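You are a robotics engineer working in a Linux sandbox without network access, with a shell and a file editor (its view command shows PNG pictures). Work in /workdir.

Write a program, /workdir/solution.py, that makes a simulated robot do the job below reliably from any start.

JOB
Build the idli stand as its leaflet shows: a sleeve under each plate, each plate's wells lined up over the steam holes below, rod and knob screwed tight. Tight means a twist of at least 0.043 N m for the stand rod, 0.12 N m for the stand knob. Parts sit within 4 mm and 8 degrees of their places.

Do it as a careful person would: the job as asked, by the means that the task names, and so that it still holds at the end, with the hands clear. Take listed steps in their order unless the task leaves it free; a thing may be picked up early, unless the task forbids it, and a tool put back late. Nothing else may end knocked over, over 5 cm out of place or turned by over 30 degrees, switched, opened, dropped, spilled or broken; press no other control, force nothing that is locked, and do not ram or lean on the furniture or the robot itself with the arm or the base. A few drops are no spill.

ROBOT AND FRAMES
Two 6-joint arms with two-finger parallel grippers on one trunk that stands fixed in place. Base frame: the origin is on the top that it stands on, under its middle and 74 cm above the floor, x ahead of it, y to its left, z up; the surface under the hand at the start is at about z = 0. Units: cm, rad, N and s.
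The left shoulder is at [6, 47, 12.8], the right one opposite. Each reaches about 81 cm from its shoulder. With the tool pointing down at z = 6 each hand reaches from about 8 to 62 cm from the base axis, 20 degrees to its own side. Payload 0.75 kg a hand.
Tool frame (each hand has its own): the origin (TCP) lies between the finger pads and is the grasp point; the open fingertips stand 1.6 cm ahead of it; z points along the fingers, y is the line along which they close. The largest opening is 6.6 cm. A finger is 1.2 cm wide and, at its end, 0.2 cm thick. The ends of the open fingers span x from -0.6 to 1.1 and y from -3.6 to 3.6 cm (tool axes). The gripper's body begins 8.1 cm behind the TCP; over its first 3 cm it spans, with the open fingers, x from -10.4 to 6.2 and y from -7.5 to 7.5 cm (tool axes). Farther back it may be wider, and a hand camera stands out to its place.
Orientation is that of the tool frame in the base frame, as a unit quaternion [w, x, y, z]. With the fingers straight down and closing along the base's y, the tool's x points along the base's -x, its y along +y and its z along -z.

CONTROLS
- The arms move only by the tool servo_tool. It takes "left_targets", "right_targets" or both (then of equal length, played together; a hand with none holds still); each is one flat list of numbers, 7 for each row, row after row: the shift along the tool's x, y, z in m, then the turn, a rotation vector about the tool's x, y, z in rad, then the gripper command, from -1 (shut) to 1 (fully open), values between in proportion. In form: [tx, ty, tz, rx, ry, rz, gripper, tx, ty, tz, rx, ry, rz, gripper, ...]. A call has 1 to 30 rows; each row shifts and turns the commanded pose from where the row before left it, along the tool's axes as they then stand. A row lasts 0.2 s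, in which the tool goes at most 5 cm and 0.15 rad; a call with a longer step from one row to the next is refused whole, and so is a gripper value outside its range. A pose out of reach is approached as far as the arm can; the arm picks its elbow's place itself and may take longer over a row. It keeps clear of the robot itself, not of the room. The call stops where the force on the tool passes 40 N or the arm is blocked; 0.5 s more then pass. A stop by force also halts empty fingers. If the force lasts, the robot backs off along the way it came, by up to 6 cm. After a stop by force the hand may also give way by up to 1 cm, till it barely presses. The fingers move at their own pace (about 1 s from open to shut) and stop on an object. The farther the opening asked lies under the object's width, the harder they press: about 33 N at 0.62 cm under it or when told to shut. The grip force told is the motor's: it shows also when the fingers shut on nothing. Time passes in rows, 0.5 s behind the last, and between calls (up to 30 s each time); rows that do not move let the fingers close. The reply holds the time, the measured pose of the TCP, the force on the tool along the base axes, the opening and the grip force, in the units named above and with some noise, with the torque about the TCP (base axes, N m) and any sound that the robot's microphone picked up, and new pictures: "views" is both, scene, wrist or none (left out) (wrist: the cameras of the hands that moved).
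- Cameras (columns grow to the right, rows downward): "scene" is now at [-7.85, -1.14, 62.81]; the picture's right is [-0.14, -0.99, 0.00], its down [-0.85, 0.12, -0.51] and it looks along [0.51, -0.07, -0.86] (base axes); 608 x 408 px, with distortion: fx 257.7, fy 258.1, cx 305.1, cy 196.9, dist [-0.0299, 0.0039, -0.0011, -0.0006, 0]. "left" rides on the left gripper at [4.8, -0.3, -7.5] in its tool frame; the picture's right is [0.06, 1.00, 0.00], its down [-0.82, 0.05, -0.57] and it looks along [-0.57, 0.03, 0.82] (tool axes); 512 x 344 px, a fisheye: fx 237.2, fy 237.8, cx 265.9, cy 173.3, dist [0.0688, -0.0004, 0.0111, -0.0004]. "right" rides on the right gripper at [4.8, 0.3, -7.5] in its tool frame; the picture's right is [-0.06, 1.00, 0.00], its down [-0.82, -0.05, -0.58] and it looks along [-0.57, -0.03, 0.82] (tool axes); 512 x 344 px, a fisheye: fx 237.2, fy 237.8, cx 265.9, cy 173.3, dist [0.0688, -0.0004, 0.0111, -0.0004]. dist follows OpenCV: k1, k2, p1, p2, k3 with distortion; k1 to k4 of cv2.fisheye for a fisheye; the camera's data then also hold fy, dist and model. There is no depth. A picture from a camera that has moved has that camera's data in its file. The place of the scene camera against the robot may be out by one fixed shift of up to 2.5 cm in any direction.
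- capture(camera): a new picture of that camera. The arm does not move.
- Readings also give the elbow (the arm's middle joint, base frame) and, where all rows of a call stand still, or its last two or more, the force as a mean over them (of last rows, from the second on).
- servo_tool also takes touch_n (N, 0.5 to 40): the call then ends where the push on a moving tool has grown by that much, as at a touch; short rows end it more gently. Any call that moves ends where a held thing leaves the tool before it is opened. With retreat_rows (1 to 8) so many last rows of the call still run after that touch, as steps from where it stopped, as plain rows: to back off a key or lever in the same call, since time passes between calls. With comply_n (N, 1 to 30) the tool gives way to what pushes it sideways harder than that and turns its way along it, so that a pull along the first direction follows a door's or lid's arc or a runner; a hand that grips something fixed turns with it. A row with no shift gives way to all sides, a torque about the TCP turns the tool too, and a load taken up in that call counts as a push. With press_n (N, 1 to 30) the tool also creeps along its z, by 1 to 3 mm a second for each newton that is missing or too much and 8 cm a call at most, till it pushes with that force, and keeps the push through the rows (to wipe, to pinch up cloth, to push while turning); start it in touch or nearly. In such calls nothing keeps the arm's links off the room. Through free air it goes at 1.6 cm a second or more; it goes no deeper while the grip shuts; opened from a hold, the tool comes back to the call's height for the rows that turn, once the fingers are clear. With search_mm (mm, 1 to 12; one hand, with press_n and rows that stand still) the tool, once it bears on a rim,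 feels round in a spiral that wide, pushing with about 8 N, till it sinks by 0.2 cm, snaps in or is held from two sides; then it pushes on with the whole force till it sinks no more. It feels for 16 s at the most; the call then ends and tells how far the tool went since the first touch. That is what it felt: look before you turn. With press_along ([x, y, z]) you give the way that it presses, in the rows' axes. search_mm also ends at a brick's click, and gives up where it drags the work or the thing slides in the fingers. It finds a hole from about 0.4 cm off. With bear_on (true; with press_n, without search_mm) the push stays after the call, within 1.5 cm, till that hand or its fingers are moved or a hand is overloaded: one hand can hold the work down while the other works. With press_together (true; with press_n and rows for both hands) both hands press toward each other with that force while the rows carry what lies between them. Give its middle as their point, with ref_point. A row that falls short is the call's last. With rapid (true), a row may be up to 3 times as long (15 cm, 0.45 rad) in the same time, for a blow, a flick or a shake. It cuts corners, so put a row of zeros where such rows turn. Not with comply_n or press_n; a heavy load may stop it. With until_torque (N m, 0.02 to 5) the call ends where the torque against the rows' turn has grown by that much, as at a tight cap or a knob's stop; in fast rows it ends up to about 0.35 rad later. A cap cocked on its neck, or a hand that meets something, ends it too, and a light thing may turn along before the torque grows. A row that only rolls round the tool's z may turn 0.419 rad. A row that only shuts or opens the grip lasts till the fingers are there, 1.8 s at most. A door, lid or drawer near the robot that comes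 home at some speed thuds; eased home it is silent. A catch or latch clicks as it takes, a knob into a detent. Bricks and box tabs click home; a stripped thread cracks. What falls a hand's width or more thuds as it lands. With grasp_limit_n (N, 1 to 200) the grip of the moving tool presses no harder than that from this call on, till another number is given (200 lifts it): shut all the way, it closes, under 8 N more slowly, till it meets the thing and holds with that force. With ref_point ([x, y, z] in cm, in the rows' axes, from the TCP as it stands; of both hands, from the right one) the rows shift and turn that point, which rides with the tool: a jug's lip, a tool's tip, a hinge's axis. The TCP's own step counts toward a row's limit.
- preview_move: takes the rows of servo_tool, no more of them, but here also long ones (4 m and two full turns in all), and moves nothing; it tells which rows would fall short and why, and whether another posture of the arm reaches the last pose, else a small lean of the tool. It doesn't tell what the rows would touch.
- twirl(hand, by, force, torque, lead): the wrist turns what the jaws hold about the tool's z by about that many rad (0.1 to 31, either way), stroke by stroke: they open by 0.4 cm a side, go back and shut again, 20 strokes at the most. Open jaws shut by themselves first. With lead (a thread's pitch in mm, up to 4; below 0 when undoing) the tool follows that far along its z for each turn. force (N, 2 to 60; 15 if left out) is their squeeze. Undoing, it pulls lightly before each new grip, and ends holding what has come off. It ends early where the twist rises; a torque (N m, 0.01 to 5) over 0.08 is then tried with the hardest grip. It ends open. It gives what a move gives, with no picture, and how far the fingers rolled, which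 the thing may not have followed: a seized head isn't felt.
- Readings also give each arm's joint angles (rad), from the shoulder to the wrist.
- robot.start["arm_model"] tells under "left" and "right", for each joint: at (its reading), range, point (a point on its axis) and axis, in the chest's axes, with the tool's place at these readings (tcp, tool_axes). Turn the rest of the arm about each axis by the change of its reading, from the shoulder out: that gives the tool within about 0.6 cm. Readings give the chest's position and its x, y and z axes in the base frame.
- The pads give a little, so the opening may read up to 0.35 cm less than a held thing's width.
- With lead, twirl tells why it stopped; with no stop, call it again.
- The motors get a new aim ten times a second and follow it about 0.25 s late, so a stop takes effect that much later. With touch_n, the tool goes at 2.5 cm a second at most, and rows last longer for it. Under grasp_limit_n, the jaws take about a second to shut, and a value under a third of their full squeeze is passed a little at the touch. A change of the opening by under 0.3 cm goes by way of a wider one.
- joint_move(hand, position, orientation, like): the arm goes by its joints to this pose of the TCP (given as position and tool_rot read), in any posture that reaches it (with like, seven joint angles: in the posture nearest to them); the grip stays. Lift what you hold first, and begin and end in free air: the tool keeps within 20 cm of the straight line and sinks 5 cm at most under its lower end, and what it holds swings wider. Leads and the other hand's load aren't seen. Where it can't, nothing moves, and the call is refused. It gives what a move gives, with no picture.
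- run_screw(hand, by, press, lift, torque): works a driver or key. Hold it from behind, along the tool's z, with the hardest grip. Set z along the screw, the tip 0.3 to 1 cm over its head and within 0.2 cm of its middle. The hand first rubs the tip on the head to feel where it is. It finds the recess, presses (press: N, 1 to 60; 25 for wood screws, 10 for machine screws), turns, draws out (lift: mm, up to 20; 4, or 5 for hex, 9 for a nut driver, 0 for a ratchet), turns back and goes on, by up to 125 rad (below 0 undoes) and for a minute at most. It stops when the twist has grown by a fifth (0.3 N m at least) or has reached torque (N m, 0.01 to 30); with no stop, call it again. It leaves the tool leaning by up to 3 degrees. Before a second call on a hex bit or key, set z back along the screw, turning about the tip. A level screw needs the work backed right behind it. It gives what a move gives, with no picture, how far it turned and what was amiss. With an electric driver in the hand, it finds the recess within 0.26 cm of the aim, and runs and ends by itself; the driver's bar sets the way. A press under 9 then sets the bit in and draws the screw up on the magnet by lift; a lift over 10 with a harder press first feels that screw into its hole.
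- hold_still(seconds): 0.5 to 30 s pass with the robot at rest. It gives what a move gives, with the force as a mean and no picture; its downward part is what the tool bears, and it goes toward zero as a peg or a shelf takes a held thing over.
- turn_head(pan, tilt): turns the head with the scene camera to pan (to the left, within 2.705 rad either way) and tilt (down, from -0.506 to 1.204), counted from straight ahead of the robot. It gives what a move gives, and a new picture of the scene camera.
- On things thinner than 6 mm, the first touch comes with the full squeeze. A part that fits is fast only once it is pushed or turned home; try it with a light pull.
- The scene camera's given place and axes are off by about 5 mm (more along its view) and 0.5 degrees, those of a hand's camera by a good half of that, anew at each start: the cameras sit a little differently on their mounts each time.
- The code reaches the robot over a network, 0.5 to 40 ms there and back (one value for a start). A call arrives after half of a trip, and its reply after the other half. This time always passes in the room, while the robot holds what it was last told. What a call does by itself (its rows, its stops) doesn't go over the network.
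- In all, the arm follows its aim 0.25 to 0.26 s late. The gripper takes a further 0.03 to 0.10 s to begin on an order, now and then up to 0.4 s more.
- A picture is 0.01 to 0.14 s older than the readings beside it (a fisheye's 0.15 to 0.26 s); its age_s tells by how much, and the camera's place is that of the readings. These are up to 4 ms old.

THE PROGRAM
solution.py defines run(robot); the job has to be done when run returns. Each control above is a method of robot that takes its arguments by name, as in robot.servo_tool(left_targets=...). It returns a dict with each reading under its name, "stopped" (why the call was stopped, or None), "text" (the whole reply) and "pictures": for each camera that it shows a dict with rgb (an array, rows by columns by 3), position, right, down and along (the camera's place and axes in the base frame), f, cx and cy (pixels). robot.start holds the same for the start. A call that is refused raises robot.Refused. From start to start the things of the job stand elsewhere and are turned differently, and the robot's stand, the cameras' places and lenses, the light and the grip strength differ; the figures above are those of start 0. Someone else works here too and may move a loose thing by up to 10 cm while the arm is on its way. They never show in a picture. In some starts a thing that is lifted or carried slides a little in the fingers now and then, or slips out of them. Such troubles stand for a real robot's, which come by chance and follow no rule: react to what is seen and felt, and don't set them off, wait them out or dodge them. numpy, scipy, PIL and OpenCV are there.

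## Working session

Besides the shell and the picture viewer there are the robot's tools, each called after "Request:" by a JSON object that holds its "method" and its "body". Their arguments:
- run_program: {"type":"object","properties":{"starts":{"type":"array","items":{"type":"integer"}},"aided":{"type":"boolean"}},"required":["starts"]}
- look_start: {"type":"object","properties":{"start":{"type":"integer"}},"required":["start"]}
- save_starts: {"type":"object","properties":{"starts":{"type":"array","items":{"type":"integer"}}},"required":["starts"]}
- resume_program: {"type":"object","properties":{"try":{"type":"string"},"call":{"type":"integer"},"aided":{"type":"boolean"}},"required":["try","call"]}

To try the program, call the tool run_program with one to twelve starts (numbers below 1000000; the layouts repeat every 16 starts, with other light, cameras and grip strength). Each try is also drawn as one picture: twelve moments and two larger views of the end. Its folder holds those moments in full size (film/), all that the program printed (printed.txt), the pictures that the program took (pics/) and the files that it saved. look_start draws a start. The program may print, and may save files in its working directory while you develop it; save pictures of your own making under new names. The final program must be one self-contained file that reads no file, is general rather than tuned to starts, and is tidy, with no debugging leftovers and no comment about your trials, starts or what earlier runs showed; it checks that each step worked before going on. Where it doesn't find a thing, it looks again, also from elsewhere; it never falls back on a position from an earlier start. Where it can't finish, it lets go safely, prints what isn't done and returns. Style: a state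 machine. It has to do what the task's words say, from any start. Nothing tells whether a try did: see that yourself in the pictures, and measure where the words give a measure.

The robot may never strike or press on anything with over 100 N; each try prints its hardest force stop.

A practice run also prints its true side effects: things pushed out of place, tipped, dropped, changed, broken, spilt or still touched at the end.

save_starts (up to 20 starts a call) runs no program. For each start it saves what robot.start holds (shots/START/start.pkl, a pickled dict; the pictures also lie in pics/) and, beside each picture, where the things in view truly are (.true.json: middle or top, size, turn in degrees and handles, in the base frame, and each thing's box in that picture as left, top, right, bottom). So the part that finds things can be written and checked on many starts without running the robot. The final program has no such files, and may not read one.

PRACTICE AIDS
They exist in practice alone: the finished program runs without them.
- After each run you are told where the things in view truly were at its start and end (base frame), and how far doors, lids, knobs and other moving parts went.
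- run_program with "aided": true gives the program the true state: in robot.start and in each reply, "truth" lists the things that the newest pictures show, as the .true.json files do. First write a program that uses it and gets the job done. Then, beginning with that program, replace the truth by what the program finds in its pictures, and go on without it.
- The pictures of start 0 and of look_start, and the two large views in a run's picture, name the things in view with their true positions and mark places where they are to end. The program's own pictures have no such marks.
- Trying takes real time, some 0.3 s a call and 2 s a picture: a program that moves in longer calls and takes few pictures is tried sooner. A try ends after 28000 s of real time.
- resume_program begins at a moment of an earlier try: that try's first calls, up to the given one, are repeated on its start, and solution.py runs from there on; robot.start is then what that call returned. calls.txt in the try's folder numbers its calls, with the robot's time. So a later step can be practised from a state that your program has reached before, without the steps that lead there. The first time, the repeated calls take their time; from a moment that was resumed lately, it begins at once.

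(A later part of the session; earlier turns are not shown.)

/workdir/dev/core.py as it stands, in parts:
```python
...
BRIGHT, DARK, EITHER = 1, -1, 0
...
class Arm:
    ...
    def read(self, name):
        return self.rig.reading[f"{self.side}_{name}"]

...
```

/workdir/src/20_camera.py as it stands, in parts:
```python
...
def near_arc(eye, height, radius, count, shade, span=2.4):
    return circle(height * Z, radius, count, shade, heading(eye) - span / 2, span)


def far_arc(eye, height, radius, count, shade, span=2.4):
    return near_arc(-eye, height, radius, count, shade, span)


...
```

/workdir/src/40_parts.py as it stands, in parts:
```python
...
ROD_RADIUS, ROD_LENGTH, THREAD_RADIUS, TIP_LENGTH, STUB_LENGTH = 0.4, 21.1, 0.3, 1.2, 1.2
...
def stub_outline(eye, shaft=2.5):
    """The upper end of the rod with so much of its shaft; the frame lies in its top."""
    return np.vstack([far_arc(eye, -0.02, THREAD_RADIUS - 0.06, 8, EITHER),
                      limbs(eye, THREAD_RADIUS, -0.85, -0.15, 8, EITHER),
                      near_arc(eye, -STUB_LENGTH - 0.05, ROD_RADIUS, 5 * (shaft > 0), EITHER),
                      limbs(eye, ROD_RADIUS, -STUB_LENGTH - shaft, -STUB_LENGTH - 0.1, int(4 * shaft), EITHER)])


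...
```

```bash
cd /workdir && cat src/80_*.py; cat dev/har.py dev/go.sh dev/build.py
```

```text
# -------------------------------------------------------------------------- the state machine

class Job:
    """Each state is a method that does one step, checks it and returns the next state."""

    def __init__(self, robot):
        self.rig, self.bench = Rig(robot), Bench()
        self.hands = [Hand(arm, self.bench) for arm in self.rig.arms]
        self.hand = self.hands[0]       # the hand at work
        self.part = self.grip = None    # what it is to take, and how
        self.seat = self.fall = None    # where its load is to go, and from how high
        self.top = None                 # the top of the rod as that hand has measured it
        self.twist = 0.0                # by how much the top plate is turned off its place
        self.tight = []
        self.misses = self.troubles = 0

    @property
    def helper(self):
        return next(hand for hand in self.hands if hand is not self.hand)

    def run(self, state):
        while state:
            try:
                state = state()
            except Trouble as trouble:
                print(f"{state.__name__}: {trouble}")
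                self.troubles += 1
                state = self.recover if self.troubles < 12 else None

    # Getting to know the robot and the table.

    def clear_view(self):
        """Measures the fingers in their cameras and swings both arms up and aside."""
        for arm in self.rig.arms:
            self.rig.calibration.add_fingers(arm.side, find_fingers(self.rig.robot.start["pictures"][arm.side], arm))
            waist = arm.joints[0]
            drawn_in = placed(pointing(0, [0])[0], 0 * Z, (SHOULDER[arm.side] + 25 * level(waist)) * (1, 1, 0) + 29 * Z)
            arm.follow(arm.model.joints_for(np.array([drawn_in, PARKING[arm.side]])), 23)
        self.rig.call("turn_head", pan=0.0, tilt=1.0)
        return self.map_table

    def map_table(self):
        calibration, view = self.rig.calibration, self.rig.scene_view()
        for fit in find_plates(view, (-5, 70, -75, 65), rough=True):
            calibration.add_plate(fit, 5)
        if len(calibration.marks) < 3:
            raise Trouble("too few plates are in sight")
        calibration.solve()
        view.pose = calibration.scene_pose(view.told)
        self.bench.frame(view)
        self.bench.survey(view)
        return self.calibrate

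    def calibrate(self):
        """Each arm looks at the plates on its side in six postures."""
        calibration = self.rig.calibration
        postures = [(-50, 10, 20), (40, 25, 28), (50, 0, 20), (-40, 20, 28), (-30, 25, 21), (60, 5, 25)]
        for hand in self.hands:
            shoulder = SHOULDER[hand.arm.side]
            plates = sorted(calibration.marks, key=lambda mark: apart(mark, shoulder))[:3]
            for index, (aside, tilt, distance) in enumerate(postures):
                point = np.array([*plates[index // 2][:2], PLATE_FLOOR])
                tools, cost = vantages(hand.arm, self.bench.things, point[None], distance, [tilt], 8, least=4)
                cost += 8 * abs(wrap(heading(tools[:, :3, 1]) - heading(point - shoulder) - (90 + aside) * DEG))
                if np.isfinite(cost).any():
                    hand.go(tools[cost.argmin()], margin=5)
                    view = hand.look()
                    for fit in find_plates(view, around(view.eye, 35), rough=True):
                        calibration.add_plate(fit, 7)
                    misses = calibration.solve()
            hand.park()
        if np.median(misses) > 5:
            raise Trouble("the pictures of the plates do not agree")
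        self.bench.loose, self.bench.leaflet = [], None
        return self.survey

    def survey(self):
        for hand in (self.hand, self.helper):
            hand.park()
        view = self.rig.scene_view()
        self.bench.frame(view)
        self.bench.survey(view)
        return self.choose

    def choose(self):
        """Settles on the next step."""
        stack = self.bench.stack
        if not self.bench.foot:
            return self.search
        if self.hand.arm.load:
            return self.bring_rod if self.hand.arm.load.kind == "rod" else self.aim
        if stack and "rod" not in self.tight:
            return self.hold_foot
        if len(stack) == len(ORDER):
            return self.finish if "knob" in self.tight else self.screw_knob
        return self.plan if any(part.kind == ORDER[len(stack)] for part in self.bench.loose) else self.search

    def search(self):
        raise Trouble("no search yet")

    # Taking a part.

    def seats(self):
        """The poses in which the next part may come to rest, and the height at which it enters."""
        bench = self.bench
        kind, yaws = ORDER[len(bench.stack)], AZIMUTHS
        if kind == "plate" and bench.plates:
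            yaws = heading(bench.plates[-1].pose[:, 0]) - self.twist + WELL_STEP * (np.arange(3) + 0.5)
        entry = BOSS_TOP if kind == "rod" else bench.rod_top[2] - HANDLING[kind].mouth
        return standing(*bench.foot.place[:2], SEATS[len(bench.stack)], yaws), entry

    def plan(self):
        """Chooses the next part, the arm and the grip, such that the part can then be fitted."""
        bench, options = self.bench, []

        def reluctance(part):
            return 0.12 * apart(part.place, bench.foot.place) + 4 * part.failures + 5 * part.upright

        parts = sorted((part for part in bench.loose if part.kind == ORDER[len(bench.stack)]), key=reluctance)
        for rank, part in enumerate(parts):
            for hand in self.hands if rank < 2 or not options else ():
                tools, cost = grip_costs(hand.arm, part, bench.things)
                tools, cost = tools[cost.argsort()[:40]], np.sort(cost)[:40]
                holds = ways_up(part, inverse(tools) @ part.pose)
                others = [thing for thing in bench.things if thing is not part]
                fitting, _ = fit_costs(hand.arm, part.kind, holds.reshape(-1, 4, 4), *self.seats(), others)
                cost = cost + fitting.min(1).reshape(holds.shape[:2]).min(0) + reluctance(part)
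                options += [(price, hand, part, tool) for price, tool in zip(cost, tools) if np.isfinite(price)]
        if not options:
            raise Trouble(f"no {parts[0].kind} can be taken and fitted")
        _, self.hand, self.part, self.grip = min(options, key=lambda option: option[0])
        return self.pick

    def pick(self):
        hand, part = self.hand, self.part
        part.failures += 1
        hold = hand.take_hold(part, self.grip)
        self.bench.loose.remove(part)
        self.bench.rod_in_holder &= part.kind != "rod"
        hand.arm.load, self.misses = Thing(part.kind, hold), 0
        hand.arm.slide(raised(hand.arm.tool, 7), 10)
        hand.look()
        return self.choose

    def choose_seat(self):
        """Settles how the load is to go on; returns the tool's pose as it enters."""
        arm, (seats, entry) = self.hand.arm, self.seats()
        holds = ways_up(self.part, arm.load.pose)
        cost, falls = fit_costs(arm, arm.load.kind, holds, seats, entry, self.bench.things)
        way, spin = cheapest(list(np.ndindex(cost.shape)), cost, f"fit the {arm.load.kind}")
        arm.load.pose, self.seat, self.fall = holds[way], seats[spin], falls[way, spin]
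        return raised(self.seat, entry - self.seat[2, 3]) @ inverse(arm.load.pose)

    # The rod.

    def sight_tip(self, view):
        """A sighting of the rod's tip, relative to the foot in the same picture."""
        foot, rod = self.bench.foot, self.hand.held
        fit = seek(view.without([rod]), foot_outline, foot.pose, upright_within(0.5, 0.3))
        if fit.quality < 0.45:
            raise Trouble("the foot is not where it was")
        view.pose = shifted(view.pose, foot.place - fit.pose[:3, 3])
        fit = seek(view, tip_outline, rod.pose, upright_within(0.4, 0.3))
        if fit.quality < 0.35:
            raise Trouble("the tip of the rod is not where it should be")
        return view.eye, fit.pose[:3, 3]

    def bring_rod(self):
        """Holds the rod over the foot, where the other hand measures its tip from two sides."""
        hand, arm = self.hand, self.hand.arm
        hand.go(raised(self.choose_seat(), 4))
        hand.look()
        arm.slide(raised(self.seat, 2.2) @ inverse(arm.load.pose))
        boss = self.bench.foot.place + np.array([[0, 0, 2.5], [0, 0, 6], [0, 0, 0]])
        views = itertools.islice(self.helper.views_of(boss, 17, (38, 48, 25), 3), 2)
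        sightings = [self.sight_tip(view) for view in views]
        if len(sightings) < 2:
            raise Trouble("there is no way to see the tip of the rod")
        tip, miss = intersect(hand.held.place, (1, 1, 0.5), sightings)
        if miss > 0.12:
            raise Trouble("two views of the tip of the rod disagree")
        arm.load.pose[:3, 3] = carry(inverse(arm.tool), tip)
        return self.insert_rod

    def insert_rod(self):
        hand, arm = self.hand, self.hand.arm
        entering = raised(self.seat, BOSS_TOP - self.seat[2, 3]) @ inverse(arm.load.pose)
        arm.home_in(raised(entering, 0.4), (2.2, 0.9, 0), arm.load.place, 0.08)
        self.sight_tip(self.helper.look())
        arm.slide(raised(entering, -0.9), 3, free=False)
        self.sight_tip(self.helper.look())
        if hand.held.place[2] > BOSS_TOP - 0.35:
            arm.slide(raised(entering, 2))
            self.misses += 1
            if self.misses > 5:
                raise Trouble("the rod does not go into the foot")
            return self.bring_rod
        arm.slide(raised(arm.tool, 0.05), 3, free=False)
        self.bench.stack.append(Thing("rod", standing(*self.seat[:3, 3])))
        hand.let_go("rod")
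        return self.survey

    def hold_foot(self):
        """One hand holds the foot, and draws it a little way if the other cannot stand upright over it."""
        bench, foot, options = self.bench, self.bench.foot, []
        shifts = np.vstack([0 * Z] + [length * level(AZIMUTHS) for length in (1.5, 2.5, 3.3, 4, 6, 9, 12)])
        lengths, others = norm(shifts, axis=1), [thing for thing in bench.things if thing not in (foot, *bench.stack)]
        for hand in self.hands:
            room = Room(hand.arm, others, FULL_OPENING)
            clear = room.gaps(foot.place + np.linspace(0.3 * shifts, shifts, 8)).min(0) > FOOT_RADIUS + 0.4
            farther = norm((foot.place + shifts - SHOULDER[hand.arm.other.side])[:, :2], axis=1)
            cost = (room.cost(hand.upright_over(foot.place + shifts + 27 * Z)) + np.clip(farther - 59, 0, 6)
                    + 0.4 * lengths + 10 * (lengths > 4.2))
            options += [(price, hand, shift) for price, shift in zip(np.where(clear | (lengths == 0), cost, np.inf), shifts)]
        _, self.hand, shift = cheapest(options, [option[0] for option in options], "turn the rod")
        helper, turning = self.helper, Thing("turning hand", shifted(foot.pose, shift))
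        tools, cost = grip_costs(helper.arm, foot, bench.things)
        cost += Room(helper.arm, others + [turning], 2).cost(shifted(tools, shift), 0.3)
        helper.take_hold(foot, cheapest(tools, cost, "hold the foot"))
        if shift.any():
            helper.arm.slide(shifted(helper.arm.tool, shift), 4, free=False)
        bench.move_stand(foot.place + shift)
        foot.pose = standing(*foot.place[:2])
        return self.screw_rod

    def screw_rod(self):
        hand, arm, rod = self.hand, self.hand.arm, self.bench.stack[0]
        arm.span = HANDLING["rod"].opening
        top = hand.find_rod_top(hand.upright_over(self.bench.rod_top + 4 * Z))
        grip = hand.upright_over(top - 2.0 * Z)
        hand.go(raised(grip, 4.5))
        arm.home_in(grip, (2.5, 1, 0), 0 * Z, 0.1)
        for _ in range(6):
            hand.stroke("rod", 15)
        if not any(hand.stroke("rod", 200, rate=0.1, until_torque=0.06) for _ in range(5)):
            raise Trouble("the rod does not get tight")
        hand.stroke("rod", 200, 1.0, rate=0.1)
        arm.set_opening(HANDLING["rod"].release)
        arm.roll(-arm.joints[5])
        hand.withdraw(5)
        self.helper.let_go("foot")
        rod.pose[2, 3] = SEATS[0] - SCREWED_IN
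        self.top = hand.find_rod_top(hand.upright_over(self.bench.rod_top + 4 * Z))
        self.tight.append("rod")
        return self.survey

    # Sleeves, plates and knob.

    def aim(self):
        self.top = self.hand.find_rod_top(raised(self.choose_seat(), 3.5))
        self.seat = shifted(self.seat, self.top - self.bench.rod_top)
        self.seat[:2, 3] = self.top[:2]
        return self.thread

    def tool_at(self, depth):
        """The tool's pose when the rod's top is so far inside the hole of the load."""
        load = self.hand.arm.load
        return pose(self.top - (HANDLING[load.kind].mouth + depth) * Z, self.seat[:3, :3]) @ inverse(load.pose)

    def thread(self):
        """Brings the hole of the load over the top of the rod and on to it."""
        hand, arm = self.hand, self.hand.arm
        mouth = HANDLING[arm.load.kind].mouth * Z
        hand.go(self.tool_at(-3.3))
        for _ in range(3):
            arm.home_in(self.tool_at(-0.5), (2.4, 1.0, 0), carry(arm.load.pose, mouth), 0.1)
            hand.look()
            if apart(carry(hand.held.pose, mouth), self.top) < 0.16:
                break
        for push in (0.9, 1.4):
            arm.slide(self.tool_at(push), 3, free=False)
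            hand.look()
            if (self.top - carry(hand.held.pose, mouth))[2] > 0.5:
                return self.lower
        arm.slide(raised(arm.tool, 3.5))
        self.misses += 1
        if self.misses > 5:
            raise Trouble(f"the {arm.load.kind} does not go on the rod")
        return self.aim

    def lower(self):
        hand, arm = self.hand, self.hand.arm
        kind = arm.load.kind
        goal = raised(self.seat, self.fall) @ inverse(arm.load.pose)
        start = (arm.tool - goal)[2, 3]
        for height, speed in ((start - 1.5, 3), (1.2, 7), (0, 4), (0, 3)):
            if 0 <= height < (arm.tool - goal)[2, 3] - 0.25:
                arm.slide(raised(goal, height), speed, free=False)
        self.bench.stack.append(Thing(kind, standing(*self.top[:2], SEATS[len(self.bench.stack)], heading(self.seat[:, 0]))))
        hand.let_go(kind)
        return self.check

    def check(self):
        """Looks whether the part sits in its place."""
        bench, part = self.bench, self.bench.stack[-1]
        plate = part.kind == "plate"
        points = part.place + (np.array([PLATE_FLOOR * Z, *WELLS]) if plate else np.array([[0, 0, 2.4], [0, 0, 0.5]]))
        self.hand.arm.span = FULL_OPENING
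        for view in itertools.islice(self.hand.views_of(points, *((19, (12, 25, 0), 4) if plate else (15, (25, 38, 12), 3))), 1):
            fit = seek(view.without(bench.stack[:1]) if plate else view, OUTLINES[part.kind], part.pose,
                       upright_within(0.3, 0.3, (4 if plate else 0.3) * DEG))
            if plate and fit.quality > 0.5:
                if len(bench.plates) > 1:
                    self.twist += wrap(heading(fit.pose[:, 0]) - heading(bench.plates[-2].pose[:, 0]) - WELL_STEP / 2, WELL_STEP)
                part.pose = standing(*part.place, heading(fit.pose[:, 0]))
        return self.survey

    def screw_knob(self):
        return None

    def finish(self):
        return None

    def recover(self):
        for hand in (self.hand, self.helper):
            arm = hand.arm
            if arm.load:
                arm.slide(raised(arm.tool, 2))
            elif Room(arm, self.bench.things, arm.opening).clearance(arm.joints) < 1.5:
                arm.set_opening(min(arm.opening + 1.6, FULL_OPENING))
                hand.withdraw(6)
        return self.survey


def run(robot):
    job = Job(robot)
    job.run(job.clear_view)
"""dev harness: runs core.Job with logging (trace.txt, log.pkl, job_<call>.pkl)"""
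import sys,os,time,pickle,functools,glob,traceback; sys.path.insert(0,'/workdir/dev')
from lib import Rec,load
import core
from core import *
np.set_printoptions(precision=2,suppress=True,linewidth=200)
S=type('S',(),{})(); S.G=np.eye(4); S.f=None; S.job=None; S.stop=None; S.quiet=0; S.dump=True; S.fits=[]
NAMES={'plate':'idli plate','sleeve':'spacer sleeve','foot':'idli stand foot','rod':'stand rod','knob':'stand knob'}
def log(*a):
    if S.f: print(f'{S.rob.n:4d}',*a,file=S.f,flush=True)
def tru(kind,near):
    T=[t for t in getattr(S.rob,'lastt',None) or [] if t['name']==NAMES[kind]] if 'lastt' in S.rob.__dict__ else []
    if not T: return None
    t=dict(min(T,key=lambda t:norm(carry(S.G,t['centre'])-near))); t['c']=carry(S.G,t['centre']); return t
def vs(kind,mid):
    t=tru(kind,mid)
    return '' if t is None else f"| true {t['centre']} err {mid-t['c']} yaw {t['yaw']} tilt {t.get('tilt')}"
def gauge_from(T):
    pl=[np.array(t['centre'][:2]) for t in T if t['name']=='idli plate']; M=np.array(S.job.rig.calibration.marks)[:,:2]
    A=np.array([min(pl,key=lambda p:apart(p,m)) for m in M])
    x=least_squares(lambda x:(A@about(2,x[2])[:2,:2].T+x[:2]-M).ravel(),np.zeros(3),loss='soft_l1',f_scale=.1).x
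    S.G=standing(x[0],x[1],0,x[2]); log('gauge',x)
class Stop(BaseException): pass
def patch(owner,name,after):
    f=getattr(owner,name)
    @functools.wraps(f)
    def g(*a,**k):
        r=f(*a,**k)
        try: after(r,*a,**k)
        except Exception: log('LOGERR',traceback.format_exc()[-300:])
        return r
    setattr(owner,name,g)
def state(name):
    f=getattr(Job,name)
    @functools.wraps(f)
    def g(job):
        if S.dump:
            rb,rd=job.rig.robot,job.rig.reading; job.rig.robot=job.rig.reading=None
            pickle.dump((job,name,S.G),open(f'job_{S.rob.n:04d}_{name}.pkl','wb')); job.rig.robot,job.rig.reading=rb,rd
        log(f'== {name} n={len(job.bench.stack)} {job.hand.arm.side} t={job.rig.reading["time_s"]:.0f} real={time.time()-S.t0:.0f}')
        if S.stop and S.stop(job,name): raise Stop
        try: r=f(job)
        except Trouble as e: log('TROUBLE',e); raise
        if name=='calibrate' and S.rob.__dict__.get('lastt'): gauge_from(S.T0)
        if name=='map_table': S.T0=S.rob.__dict__.get('lastt')
        if name=='survey':
            b=job.bench; log('  loose',''.join(p.kind[0] if p.upright else p.kind[0].upper() for p in b.loose),'foot',b.foot and b.foot.place[:2],vs('foot',b.foot.middle+.33*Z) if b.foot else '')
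        if name=='plan': log('  ',job.hand.arm.side,job.part.kind,job.part.middle,desc(job.grip))
        return r
    setattr(Job,name,g)
def desc(T): return f'az{heading(np.cross(T[:3,1],Z))/DEG:.0f} t{np.arccos(np.clip(-T[2,2],-1,1))/DEG:.0f}'
def on_seek(r,view,shape,guess,slack):
    who=sys._getframe(2).f_code.co_name
    if who in('rate','<listcomp>','find_foot'): return
    d=nudge_of(inverse(guess)@r.pose); log(f'    seek {who} q{r.quality:.2f} s{r.shown:.2f} d{d[3:]} r{(d[:3]/DEG).round(1)}'); S.fits.append((S.rob.n,who,r,shape))
def on_look(r,h):
    if h.arm.load: p=h.held; m=p.middle; log('    held',p.kind,m,'tilt %.1f yaw %.1f w %.2f'%(np.arccos(min(p.pose[2,2],1))/DEG,heading(p.pose[:,0])/DEG+30,h.arm.opening),vs(p.kind,m))
def on_slide(r,a,goal,*x,**k):
    t=a.tool; log('    slide',a.side[0],'z %.1f miss'%goal[2,3],t[:3,3]-goal[:3,3],(turn_of(t[:3,:3]@goal[:3,:3].T)/DEG).round(1),'F',a.read('contact_force'))
def on_rows(r,a,steps,**k):
    tx=a.rig.reading['text']
    for l in tx.split('\n'):
        if 'sound' in l or 'heard' in l: log('    SOUND',l[:150])
def install():
    for n,f in list(vars(Job).items()):
        if n in STATES: state(n)
    patch(core,'seek',on_seek); patch(Hand,'look',on_look); patch(Arm,'slide',on_slide); patch(Arm,'run_rows',on_rows)
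    patch(core,'intersect',lambda r,g,*a:log('    intersect',r[0],'miss %.2f'%r[1],'moved',r[0]-g,vs('rod',r[0]+(ROD_LENGTH/2*Z if r[0][2]<8 else -ROD_LENGTH/2*Z))))
    patch(Hand,'inspect',lambda r,h,p,near:log('    inspect',p.kind,p.middle,vs(p.kind,p.middle)))
    patch(Arm,'roll',lambda r,a,ang,*x,**k:ang>0 and log('    roll %.1f'%ang,k,r,'q6 %.2f'%a.joints[5],'M',a.read('moment'),'F',a.read('contact_force'),a.tool[:3,3],a.opening))
    patch(Calibration,'solve',lambda r,c:log('    solve',len(r),'med %.1f max %.1f'%(np.median(r),r.max())))
    patch(Job,'choose_seat',lambda r,j:log('    seat',desc(r),'fall',j.fall))
    patch(Hand,'let_go',lambda r,h,k:log('    let go'))
import re
STATES=set(re.findall(r'self\.(\w+)',' '.join(l for l in open('/workdir/dev/core.py').read().split('class Job')[1].split('\n') if 'return' in l or 'state =' in l)))|{'clear_view'}
STATES={n for n in STATES if callable(vars(Job).get(n)) and vars(Job)[n].__code__.co_argcount==1}-{'seats','choose_seat'}
def rundir(run): return glob.glob(f'/workdir/runs/{run:03d}_*')[0] if isinstance(run,int) else '/workdir/runs/'+run
def loadjob(run,call,name='*'):
    return pickle.load(open(sorted(glob.glob(f'{rundir(run)}/job_{call:04d}_{name}.pkl'),key=os.path.getmtime)[0],'rb'))
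def begin(robot,resume=None,stop=None):
    install(); S.rob=Rec(robot); S.f=open('trace.txt','w'); S.t0=time.time(); S.stop=stop
    if resume:
        job,name,S.G=loadjob(*resume); job.rig.robot=S.rob; job.rig.reading=robot.start; S.rob.n=resume[1]; open('offset','w').write(str(resume[1]))
        fresh=Job(S.rob)
        for k,v in vars(fresh).items(): vars(job).setdefault(k,v)
        for k,v in vars(fresh.bench).items(): vars(job.bench).setdefault(k,v)
    else: job,name=Job(S.rob),'clear_view'
    S.job=job; return job,name
def main(robot,resume=None,stop=None):
    job,name=begin(robot,resume,stop)
    try: job.run(getattr(job,name))
    except Stop: print('stopped')
    print('calls',S.rob.n,'real %.0f'%(time.time()-S.t0),'stack',len(job.bench.stack),'troubles',job.troubles)
class Replay:
    Refused=RuntimeError
    def __init__(s,run,call):
        d=rundir(run); s.L=load(d); s.off=int(open(d+'/offset').read()) if os.path.exists(d+'/offset') else 0; s.n=call
        s.start=[e[2] for e in s.L[:call-s.off+1] if 'left_position' in e[2]][-1]
    def __getattr__(s,name):
        if name.startswith('_') or name=='lastt': raise AttributeError(name)
        def call(**k):
            s.n+=1
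            if s.n-s.off>=len(s.L): raise Stop
            e=s.L[s.n-s.off]; assert e[0]==name,(s.n,e[0],name)
            if e[2].get('truth'): s.lastt=e[2]['truth']
            return e[2]
        return call
def replay(run,call,name='*'):
    "job at that call, fed with the logged replies"
    job,name,S.G=loadjob(run,call,name); S.rob=job.rig.robot=Replay(run,call); job.rig.reading=S.rob.start; S.job=job; S.dump=False; S.f=sys.stdout; S.t0=time.time(); return job,name
#!/bin/bash
# go.sh "args for har.main"  -> writes the dev solution.py
cd /workdir; python3 dev/build.py
cat > solution.py <<F
import os; os.environ['OMP_NUM_THREADS']='1'
import sys; sys.path.insert(0,'/workdir/dev')
import har
def run(robot): har.main(robot,$1)
F
import glob,sys
src=''.join(open(f).read() for f in sorted(glob.glob('/workdir/src/*.py')))
open('/workdir/dev/core.py','w').write(src.rstrip()+'\n')
if len(sys.argv)>1: open('/workdir/solution.py','w').write(src.rstrip()+'\n')
```

```bash
cd /workdir && cat dev/stubset.py dev/tstub.py dev/ov.py && ls runs
```

```text
"collects hand views that show the rod top, with the true top in the calibrated frame -> stubs.pkl"
import sys; sys.path.insert(0,'/workdir/dev')
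from har import *
from ov import views,calof,gaugeof,t0,toldq
def from_run(d,cal,G,tag):
    out=[]; off=int(open(f'/workdir/runs/{d}/offset').read()) if os.path.exists(f'/workdir/runs/{d}/offset') else 0
    for i,v,T,last in views(d,cal):
        rod=[t for t in T or [] if t['name']=='stand rod']
        if not rod or rod[0]['tilt']>1: continue
        c=carry(G,rod[0]['centre']); top=c+10.55*Z
        if not 21.5<top[2]<22.5: continue
        high=max([0]+[t['foot_top_z'][1] for t in T if t['name'] in('spacer sleeve','idli plate','stand knob') and apart(carry(G,t['centre']),c)<.5])
        px=v.project(top+np.array([[0,0,.5],[0,0,-1.5]])); dist=norm(v.eye-top)
        if dist<27 and v.shows(px).all() and high<21.5 and carry(inverse(v.pose),top)[2]>0: out.append((f'{tag}.{i+off}',v,top,high))
    return out
def job_of(d):
    f=sorted(glob.glob(f'/workdir/runs/{d}/job_*'))[-1]; j,n,G=pickle.load(open(f,'rb')); return j.rig.calibration,G
if __name__=='__main__':
    D=[]; cal=calof('rod3'); G=gaugeof(cal,t0(0))
    for r in (9,18,22,23,24): D+=from_run(f'{r:03d}_start0',cal,G,r)
    for r in (27,28): D+=from_run(f'{r:03d}_start0',*job_of(f'{r:03d}_start0'),r)
    pickle.dump(D,open('/tmp/stubs.pkl','wb')); print(len(D),[d[0] for d in D])
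import sys; sys.path.insert(0,'/workdir/dev')
from har import *
from ov import tile,sheet,opts
D=pickle.load(open('/tmp/stubs.pkl','rb')); rng=np.random.default_rng(0); ims=[]; bad=0; t=time.time()
for tag,v,top,high in D:
    shaft=np.clip(20.5-high-.4,0,float(sys.argv[1])); shape=lambda e:stub_outline(e,shaft); R=[]
    for k in range(3):
        g=top+rng.uniform(-1,1,3)*[.45,.45,.2]; f=seek_thin(v,shape,pose(g),1.1,.5); R.append(f)
    ray=unit(top-v.eye); ax=unit(np.cross(ray,Z)); up=np.cross(ax,ray); E=np.array([[(f.pose[:3,3]-top)@a for a in(ax,up)] for f in R])
    flag=np.ptp(E,axis=0).max()>.06 or abs(E).max()>.3; bad+=flag; f=R[np.argmax(abs(E).sum(1))]
    if flag or len(sys.argv)>2: ims.append(tile(v,top-.8*Z,opts(f,shape),2.2*237/norm(v.eye-top),200,f'{tag} {f.quality:.2f} {np.ptp(E,axis=0).max():.2f}'))
print(bad,'of',len(D),'%.2f s'%((time.time()-t)/3/len(D))); k=int(sys.argv[2]) if len(sys.argv)>2 else 0
if ims: sheet(ims[k:k+40],8)
import sys,pickle,json; sys.path.insert(0,'/workdir/dev')
from lib import load,qR
from ex import *
def toldq(r,h): return solve_chain(pose(r[h+'_position']-SHOULDER[h],qR(r[h+'_tool_rot'])))
def views(run,cal,cover=True):
    "all hand views of a run: (call, view, truth, reading)"
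    L=load('/workdir/runs/'+run); last=L[0][2]; out=[]
    for i,(nm,kw,r,_) in enumerate(L):
        if 'left_position' in r: last=r
        for h,p in r.get('pictures',{}).items():
            if h=='scene' or i==0: continue
            v=View(p); v.arm=h; v.joints=toldq(last,h); m=cal.models[h]; v.pose=m.camera(v.joints); v.tool=m.tool(v.joints); v.opening=last[h+'_grip_width']
            if cover:
                for hull in finger_hulls(v.opening): v.cover(carry(inverse(m.mount),hull))
            out.append((i,v,r.get('truth'),last))
    return out
def calof(name): return pickle.load(open('/workdir/dev/state_'+name+'.pkl','rb'))[0]
class Fake: pass
def gaugeof(cal,T): f=Fake(); f.calibration=cal; return gauge(f,T)
def tile(v,centre,pts=(),half=60,size=400,label=''):
    "zoomed crop round a 3-D point with projected points, turned upright"
    c=v.project(np.array(centre,float)); s=size/(2*half); sg=-1 if v.fisheye else 1
    M=np.array([[sg*s,0,size/2-sg*s*c[0]],[0,sg*s,size/2-sg*s*c[1]]])
    im=cv2.warpAffine(v.rgb.astype(np.uint8)[...,::-1].copy(),M,(size,size),flags=cv2.INTER_CUBIC)
    for k,P in enumerate(pts):
        if len(P)==0: continue
        P=np.asarray(P); px=v.project(P) if P.shape[1]==3 else P
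        for p in px@M[:,:2].T+M[:,2]:
            if np.isfinite(p).all(): cv2.circle(im,(int(p[0]*8),int(p[1]*8)),8,[(0,0,255),(0,255,0),(0,255,255),(255,0,255),(255,255,0)][k%5],-1,cv2.LINE_AA,3)
    cv2.putText(im,str(label),(4,14),0,.45,(0,255,255),1); return im
def sheet(ims,cols,f='/workdir/pics/m.png'):
    ims=list(ims)
    while len(ims)%cols: ims.append(ims[0]*0)
    cv2.imwrite(f,np.vstack([np.hstack(ims[i:i+cols]) for i in range(0,len(ims),cols)]))
def ring(c,r,n=24): return circle(np.array(c,float),r,n,0)[:,:3]
def opts(m,shape):
    o=shape(inverse(m.local)[:3,3]); f,n,w,sh=find_edges(m.view,o,m.local,1.5); px=m.view.pixels(carry(m.local,o[:,:3]))
    ok=(w>.5)&(abs(((px-f)*n).sum(1))<.8)
    return [px[~ok&sh],px[ok]]
002_start1
003_start0
004_start0
004_start16
005_start12
005_start2
005_start5
005_start9
006_start0
007_start0
008_start0
009_start0
010_start0
011_start0
012_start0
013_start0
014_start0
015_start0
016_start0
017_start0
018_start0
019_start0
020_start0
021_start0
022_start0
023_start0
024_start0
025_start0
025_start1
025_start10
025_start11
025_start2
025_start3
025_start4
025_start5
025_start6
025_start7
025_start8
025_start9
026_start12
026_start13
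026_start14
026_start15
027_start0
028_start0
```

View /workdir/pics/m.png

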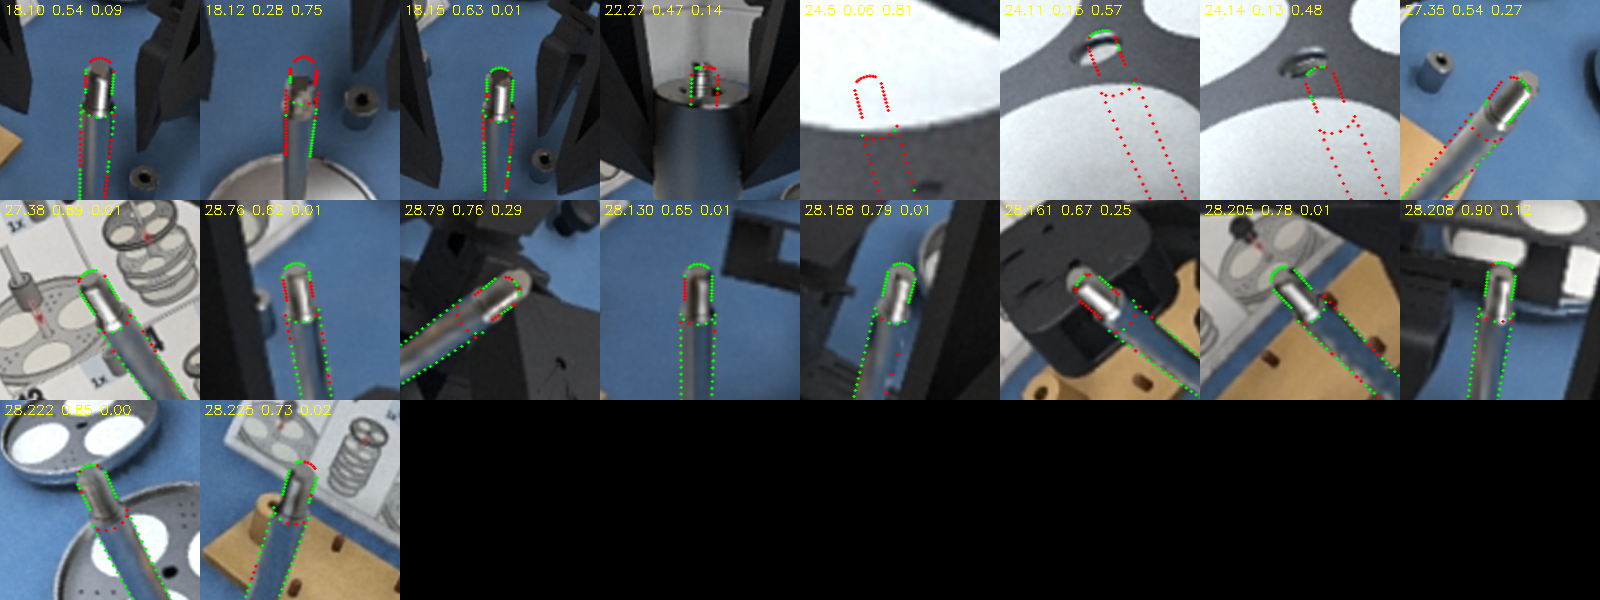

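```bash
cd /workdir && python3 - <<'E'
import re
p='src/40_parts.py'; s=open(p).read()
s=s.replace("""    return np.vstack([far_arc(eye, -0.02, THREAD_RADIUS - 0.06, 8, EITHER),
""","""    return np.vstack([far_arc(eye, -0.02, THREAD_RADIUS - 0.06, 12, EITHER),
                      near_arc(eye, -0.06, THREAD_RADIUS - 0.04, 6, EITHER, 1.8),
""")
open(p,'w').write(s)
p='dev/tstub.py'; s=open(p).read()
s=s.replace("for tag,v,top,high in D:\n","for tag,v,top,high in D:\n    if tag in('22.27','24.5','24.11','24.14'): continue\n")
open(p,'w').write(s)
E
python3 dev/build.py; OMP_NUM_THREADS=1 python3 dev/tstub.py 2.5 0; grep '==' runs/027_start0/trace.txt runs/028_start0/trace.txt
```

```text
2 of 18 0.07 s
runs/027_start0/trace.txt:   0 == clear_view n=0 left t=0 real=0
runs/027_start0/trace.txt:   3 == map_table n=0 left t=6 real=10
runs/027_start0/trace.txt:   4 == calibrate n=0 left t=6 real=13
runs/027_start0/trace.txt:  30 == survey n=0 left t=66 real=115
runs/027_start0/trace.txt:  33 == choose n=0 left t=68 real=120
runs/027_start0/trace.txt:  33 == plan n=0 left t=68 real=120
runs/027_start0/trace.txt:  33 == pick n=0 left t=68 real=121
runs/027_start0/trace.txt:  46 == choose n=0 left t=88 real=153
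runs/027_start0/trace.txt:  46 == bring_rod n=0 left t=88 real=153
runs/027_start0/trace.txt:  55 == insert_rod n=0 left t=104 real=188
runs/027_start0/trace.txt:  64 == survey n=1 left t=114 real=210
runs/027_start0/trace.txt:  67 == choose n=1 left t=121 real=221
runs/027_start0/trace.txt:  67 == hold_foot n=1 left t=121 real=221
runs/027_start0/trace.txt:  67 == recover n=1 left t=121 real=222
runs/027_start0/trace.txt:  67 == survey n=1 left t=121 real=222
runs/027_start0/trace.txt:  69 == choose n=1 left t=123 real=227
runs/027_start0/trace.txt:  69 == hold_foot n=1 left t=123 real=227
runs/027_start0/trace.txt:  69 == recover n=1 left t=123 real=227
runs/028_start0/trace.txt:  67 == hold_foot n=1 left t=121 real=0
runs/028_start0/trace.txt:  74 == screw_rod n=1 left t=131 real=18
runs/028_start0/trace.txt: 130 == recover n=1 left t=238 real=297
runs/028_start0/trace.txt: 130 == survey n=1 left t=238 real=297
runs/028_start0/trace.txt: 133 == choose n=1 left t=244 real=309
runs/028_start0/trace.txt: 133 == hold_foot n=1 left t=244 real=309
runs/028_start0/trace.txt: 142 == screw_rod n=1 left t=258 real=334
runs/028_start0/trace.txt: 144 == recover n=1 left t=261 real=344
runs/028_start0/trace.txt: 146 == survey n=1 left t=264 real=349
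runs/028_start0/trace.txt: 149 == choose n=1 left t=270 real=361
runs/028_start0/trace.txt: 149 == hold_foot n=1 left t=270 real=361
runs/028_start0/trace.txt: 156 == screw_rod n=1 left t=281 real=379
runs/028_start0/trace.txt: 208 == survey n=1 left t=371 real=604
runs/028_start0/trace.txt: 211 == choose n=1 left t=377 real=617
runs/028_start0/trace.txt: 211 == plan n=1 left t=377 real=617
runs/028_start0/trace.txt: 211 == pick n=1 right t=377 real=618
runs/028_start0/trace.txt: 220 == choose n=1 right t=393 real=645
runs/028_start0/trace.txt: 220 == aim n=1 right t=393 real=645
runs/028_start0/trace.txt: 225 == recover n=1 right t=399 real=662
```

View /workdir/pics/m.png

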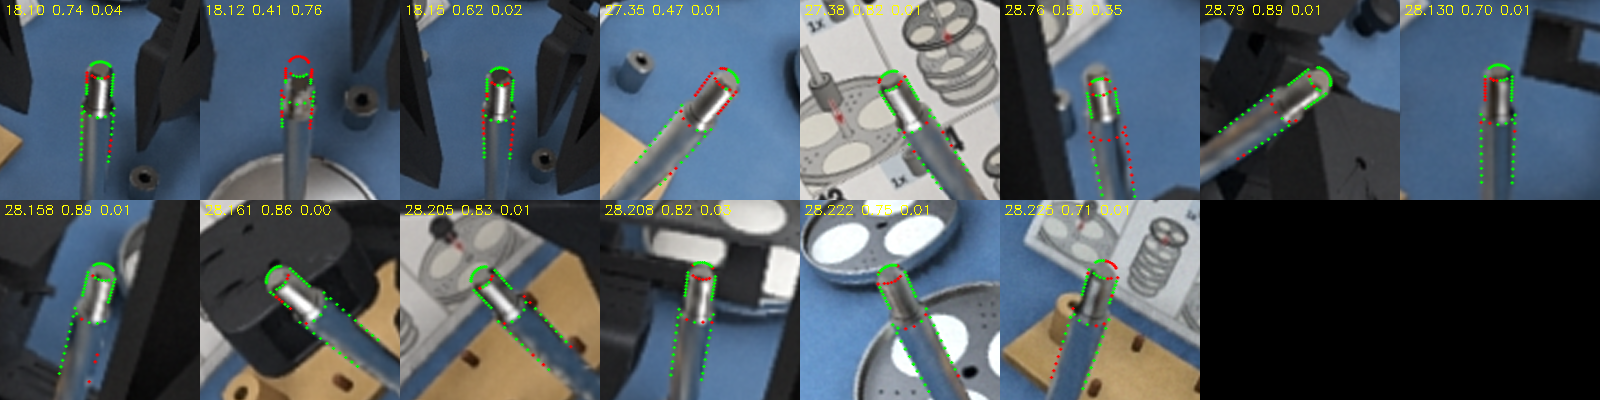

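```bash
cd /workdir && grep -n "intersect\|roll\|TROUBLE" runs/027_start0/trace.txt runs/028_start0/trace.txt | cut -c1-210 | head -50; ls runs/028_start0 | head -40
```

```text
runs/027_start0/trace.txt:26:  38     intersect [45.58 14.4  21.99] miss 0.06 moved [-0.17 -0.02 -0.1 ] | true [46.0, 14.4, 11.6] err [-0.06  0.01 -0.16] yaw -91.0 tilt 1
runs/027_start0/trace.txt:43:  55     intersect [29.44  6.75  3.09] miss 0.11 moved [-0.03  0.11  0.08] | true [29.7, 6.8, 13.8] err [ 0.05  0.05 -0.16] yaw -105.0 tilt 0
runs/027_start0/trace.txt:60:  67 TROUBLE there is no way to hold the foot
runs/027_start0/trace.txt:66:  69 TROUBLE there is no way to hold the foot
runs/028_start0/trace.txt:12:  79     intersect [29.56  6.55 22.36] miss 0.00 moved [ 0.11 -0.16  0.06] | true [29.8, 6.7, 11.8] err [ 0.08 -0.06  0.01] yaw -106.0 tilt 0
runs/028_start0/trace.txt:16:  88     roll 5.4 {} False q6 2.69 M [-0.02, -0.06, 0.03] F [0.2, 0.8, 0.3] [29.4   6.55 19.63] 0.7
runs/028_start0/trace.txt:17:  92     roll 5.4 {} False q6 2.69 M [0.05, 0.09, -0.01] F [0.2, 0.3, -0.3] [29.32  6.46 19.39] 0.7
runs/028_start0/trace.txt:18:  96     roll 5.4 {} False q6 2.69 M [-0.03, 0.06, 0.0] F [0.2, 0.0, 0.0] [29.41  6.5  19.19] 0.69
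runs/028_start0/trace.txt:19: 100     roll 5.4 {} False q6 2.70 M [-0.03, -0.03, 0.03] F [-0.2, -0.1, -0.6] [29.39  6.48 18.96] 0.69
runs/028_start0/trace.txt:20: 104     roll 5.4 {} False q6 2.69 M [0.1, 0.14, 0.0] F [2.0, -3.2, 4.5] [29.46  6.48 18.89] 0.69
runs/028_start0/trace.txt:21: 108     roll 5.4 {} False q6 2.70 M [0.07, 0.09, 0.0] F [0.0, -0.7, 0.6] [29.41  6.5  18.73] 0.7
runs/028_start0/trace.txt:22: 113     roll 5.4 {'rate': 0.1, 'until_torque': 0.06} False q6 2.70 M [0.05, 0.01, 0.04] F [0.4, -1.1, 0.5] [29.43  6.51 18.65] 0.69
runs/028_start0/trace.txt:23: 117     roll 5.4 {'rate': 0.1, 'until_torque': 0.06} True q6 -2.19 M [-0.13, -0.11, -0.02] F [0.6, 2.4, 0.0] [29.4   6.51 18.66] 0.69
runs/028_start0/trace.txt:24: 121     roll 1.0 {'rate': 0.1} False q6 -1.71 M [-0.02, -0.06, 0.02] F [0.9, -0.7, -0.2] [29.4   6.48 18.67] 0.69
runs/028_start0/trace.txt:25: 123     roll 1.7 {} False q6 -0.01 M [0.04, 0.06, 0.01] F [2.1, -2.1, 0.7] [29.45  6.5  18.67] 3.49
runs/028_start0/trace.txt:31: 130     intersect [29.68  6.77 21.82] miss 0.18 moved [0.12 0.23 0.12] | true [29.9, 7.1, 11.2] err [ 0.1  -0.23  0.07] yaw -107.0 tilt 0
runs/028_start0/trace.txt:32: 130 TROUBLE two views of the top of the rod disagree
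runs/028_start0/trace.txt:49: 144 TROUBLE the top of the rod is not where it was
runs/028_start0/trace.txt:66: 161     intersect [29.91  6.28 21.77] miss 0.01 moved [-0.02 -0.95  0.07] | true [30.1, 6.4, 11.2] err [ 0.12 -0.02  0.02] yaw -96.0 tilt 0
runs/028_start0/trace.txt:70: 170     roll 5.4 {} False q6 2.69 M [0.12, 0.07, 0.06] F [2.9, -3.9, 2.7] [29.82  6.32 19.7 ] 0.69
runs/028_start0/trace.txt:71: 174     roll 5.4 {} False q6 2.69 M [0.02, 0.01, 0.04] F [0.0, -1.7, -0.7] [29.82  6.32 19.77] 0.69
runs/028_start0/trace.txt:72: 178     roll 5.4 {} False q6 2.69 M [0.05, -0.04, 0.05] F [1.8, -2.6, -0.1] [29.81  6.33 19.72] 0.69
runs/028_start0/trace.txt:73: 182     roll 5.4 {} False q6 2.69 M [0.05, 0.05, 0.06] F [0.7, 0.2, 1.8] [29.8   6.31 19.73] 0.69
runs/028_start0/trace.txt:74: 186     roll 5.4 {} False q6 2.69 M [-0.01, -0.01, 0.05] F [1.8, -1.6, 1.0] [29.82  6.34 19.56] 0.69
runs/028_start0/trace.txt:75: 190     roll 5.4 {} False q6 2.69 M [0.09, 0.04, 0.05] F [-0.1, -1.4, 2.8] [29.83  6.3  19.51] 0.69
runs/028_start0/trace.txt:76: 194     roll 5.4 {'rate': 0.1, 'until_torque': 0.06} True q6 -2.68 M [-0.1, 0.02, -0.01] F [-0.3, 0.0, 0.0] [29.8   6.37 19.32] 0.67
runs/028_start0/trace.txt:77: 198     roll 1.0 {'rate': 0.1} False q6 -1.71 M [0.03, 0.02, 0.09] F [-0.8, 0.9, 0.1] [29.84  6.49 19.32] 0.69
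runs/028_start0/trace.txt:78: 200     roll 1.7 {} False q6 -0.00 M [0.0, -0.01, 0.0] F [0.3, 0.6, -0.5] [29.79  6.47 19.35] 3.49
runs/028_start0/trace.txt:84: 208     intersect [29.74  6.35 21.8 ] miss 0.02 moved [-0.17  0.07  0.1 ] | true [30.0, 6.5, 11.2] err [ 0.05 -0.05  0.05] yaw -96.0 tilt 0
runs/028_start0/trace.txt:108: 225     intersect [29.75  6.42 20.93] miss 0.23 moved [ 0.02  0.07 -0.77] | true [30.0, 6.5, 11.2] err [ 0.07  0.01 -0.82] yaw -96.0 tilt 0
runs/028_start0/trace.txt:109: 225 TROUBLE two views of the top of the rod disagree
calls.txt
film
film.png
job_0067_hold_foot.pkl
job_0074_screw_rod.pkl
job_0130_recover.pkl
job_0130_survey.pkl
job_0133_choose.pkl
job_0133_hold_foot.pkl
job_0142_screw_rod.pkl
job_0144_recover.pkl
job_0146_survey.pkl
job_0149_choose.pkl
job_0149_hold_foot.pkl
job_0156_screw_rod.pkl
job_0208_survey.pkl
job_0211_choose.pkl
job_0211_pick.pkl
job_0211_plan.pkl
job_0220_aim.pkl
job_0220_choose.pkl
job_0225_recover.pkl
log.pkl
offset
pics
printed.txt
solution.py
trace.txt
```

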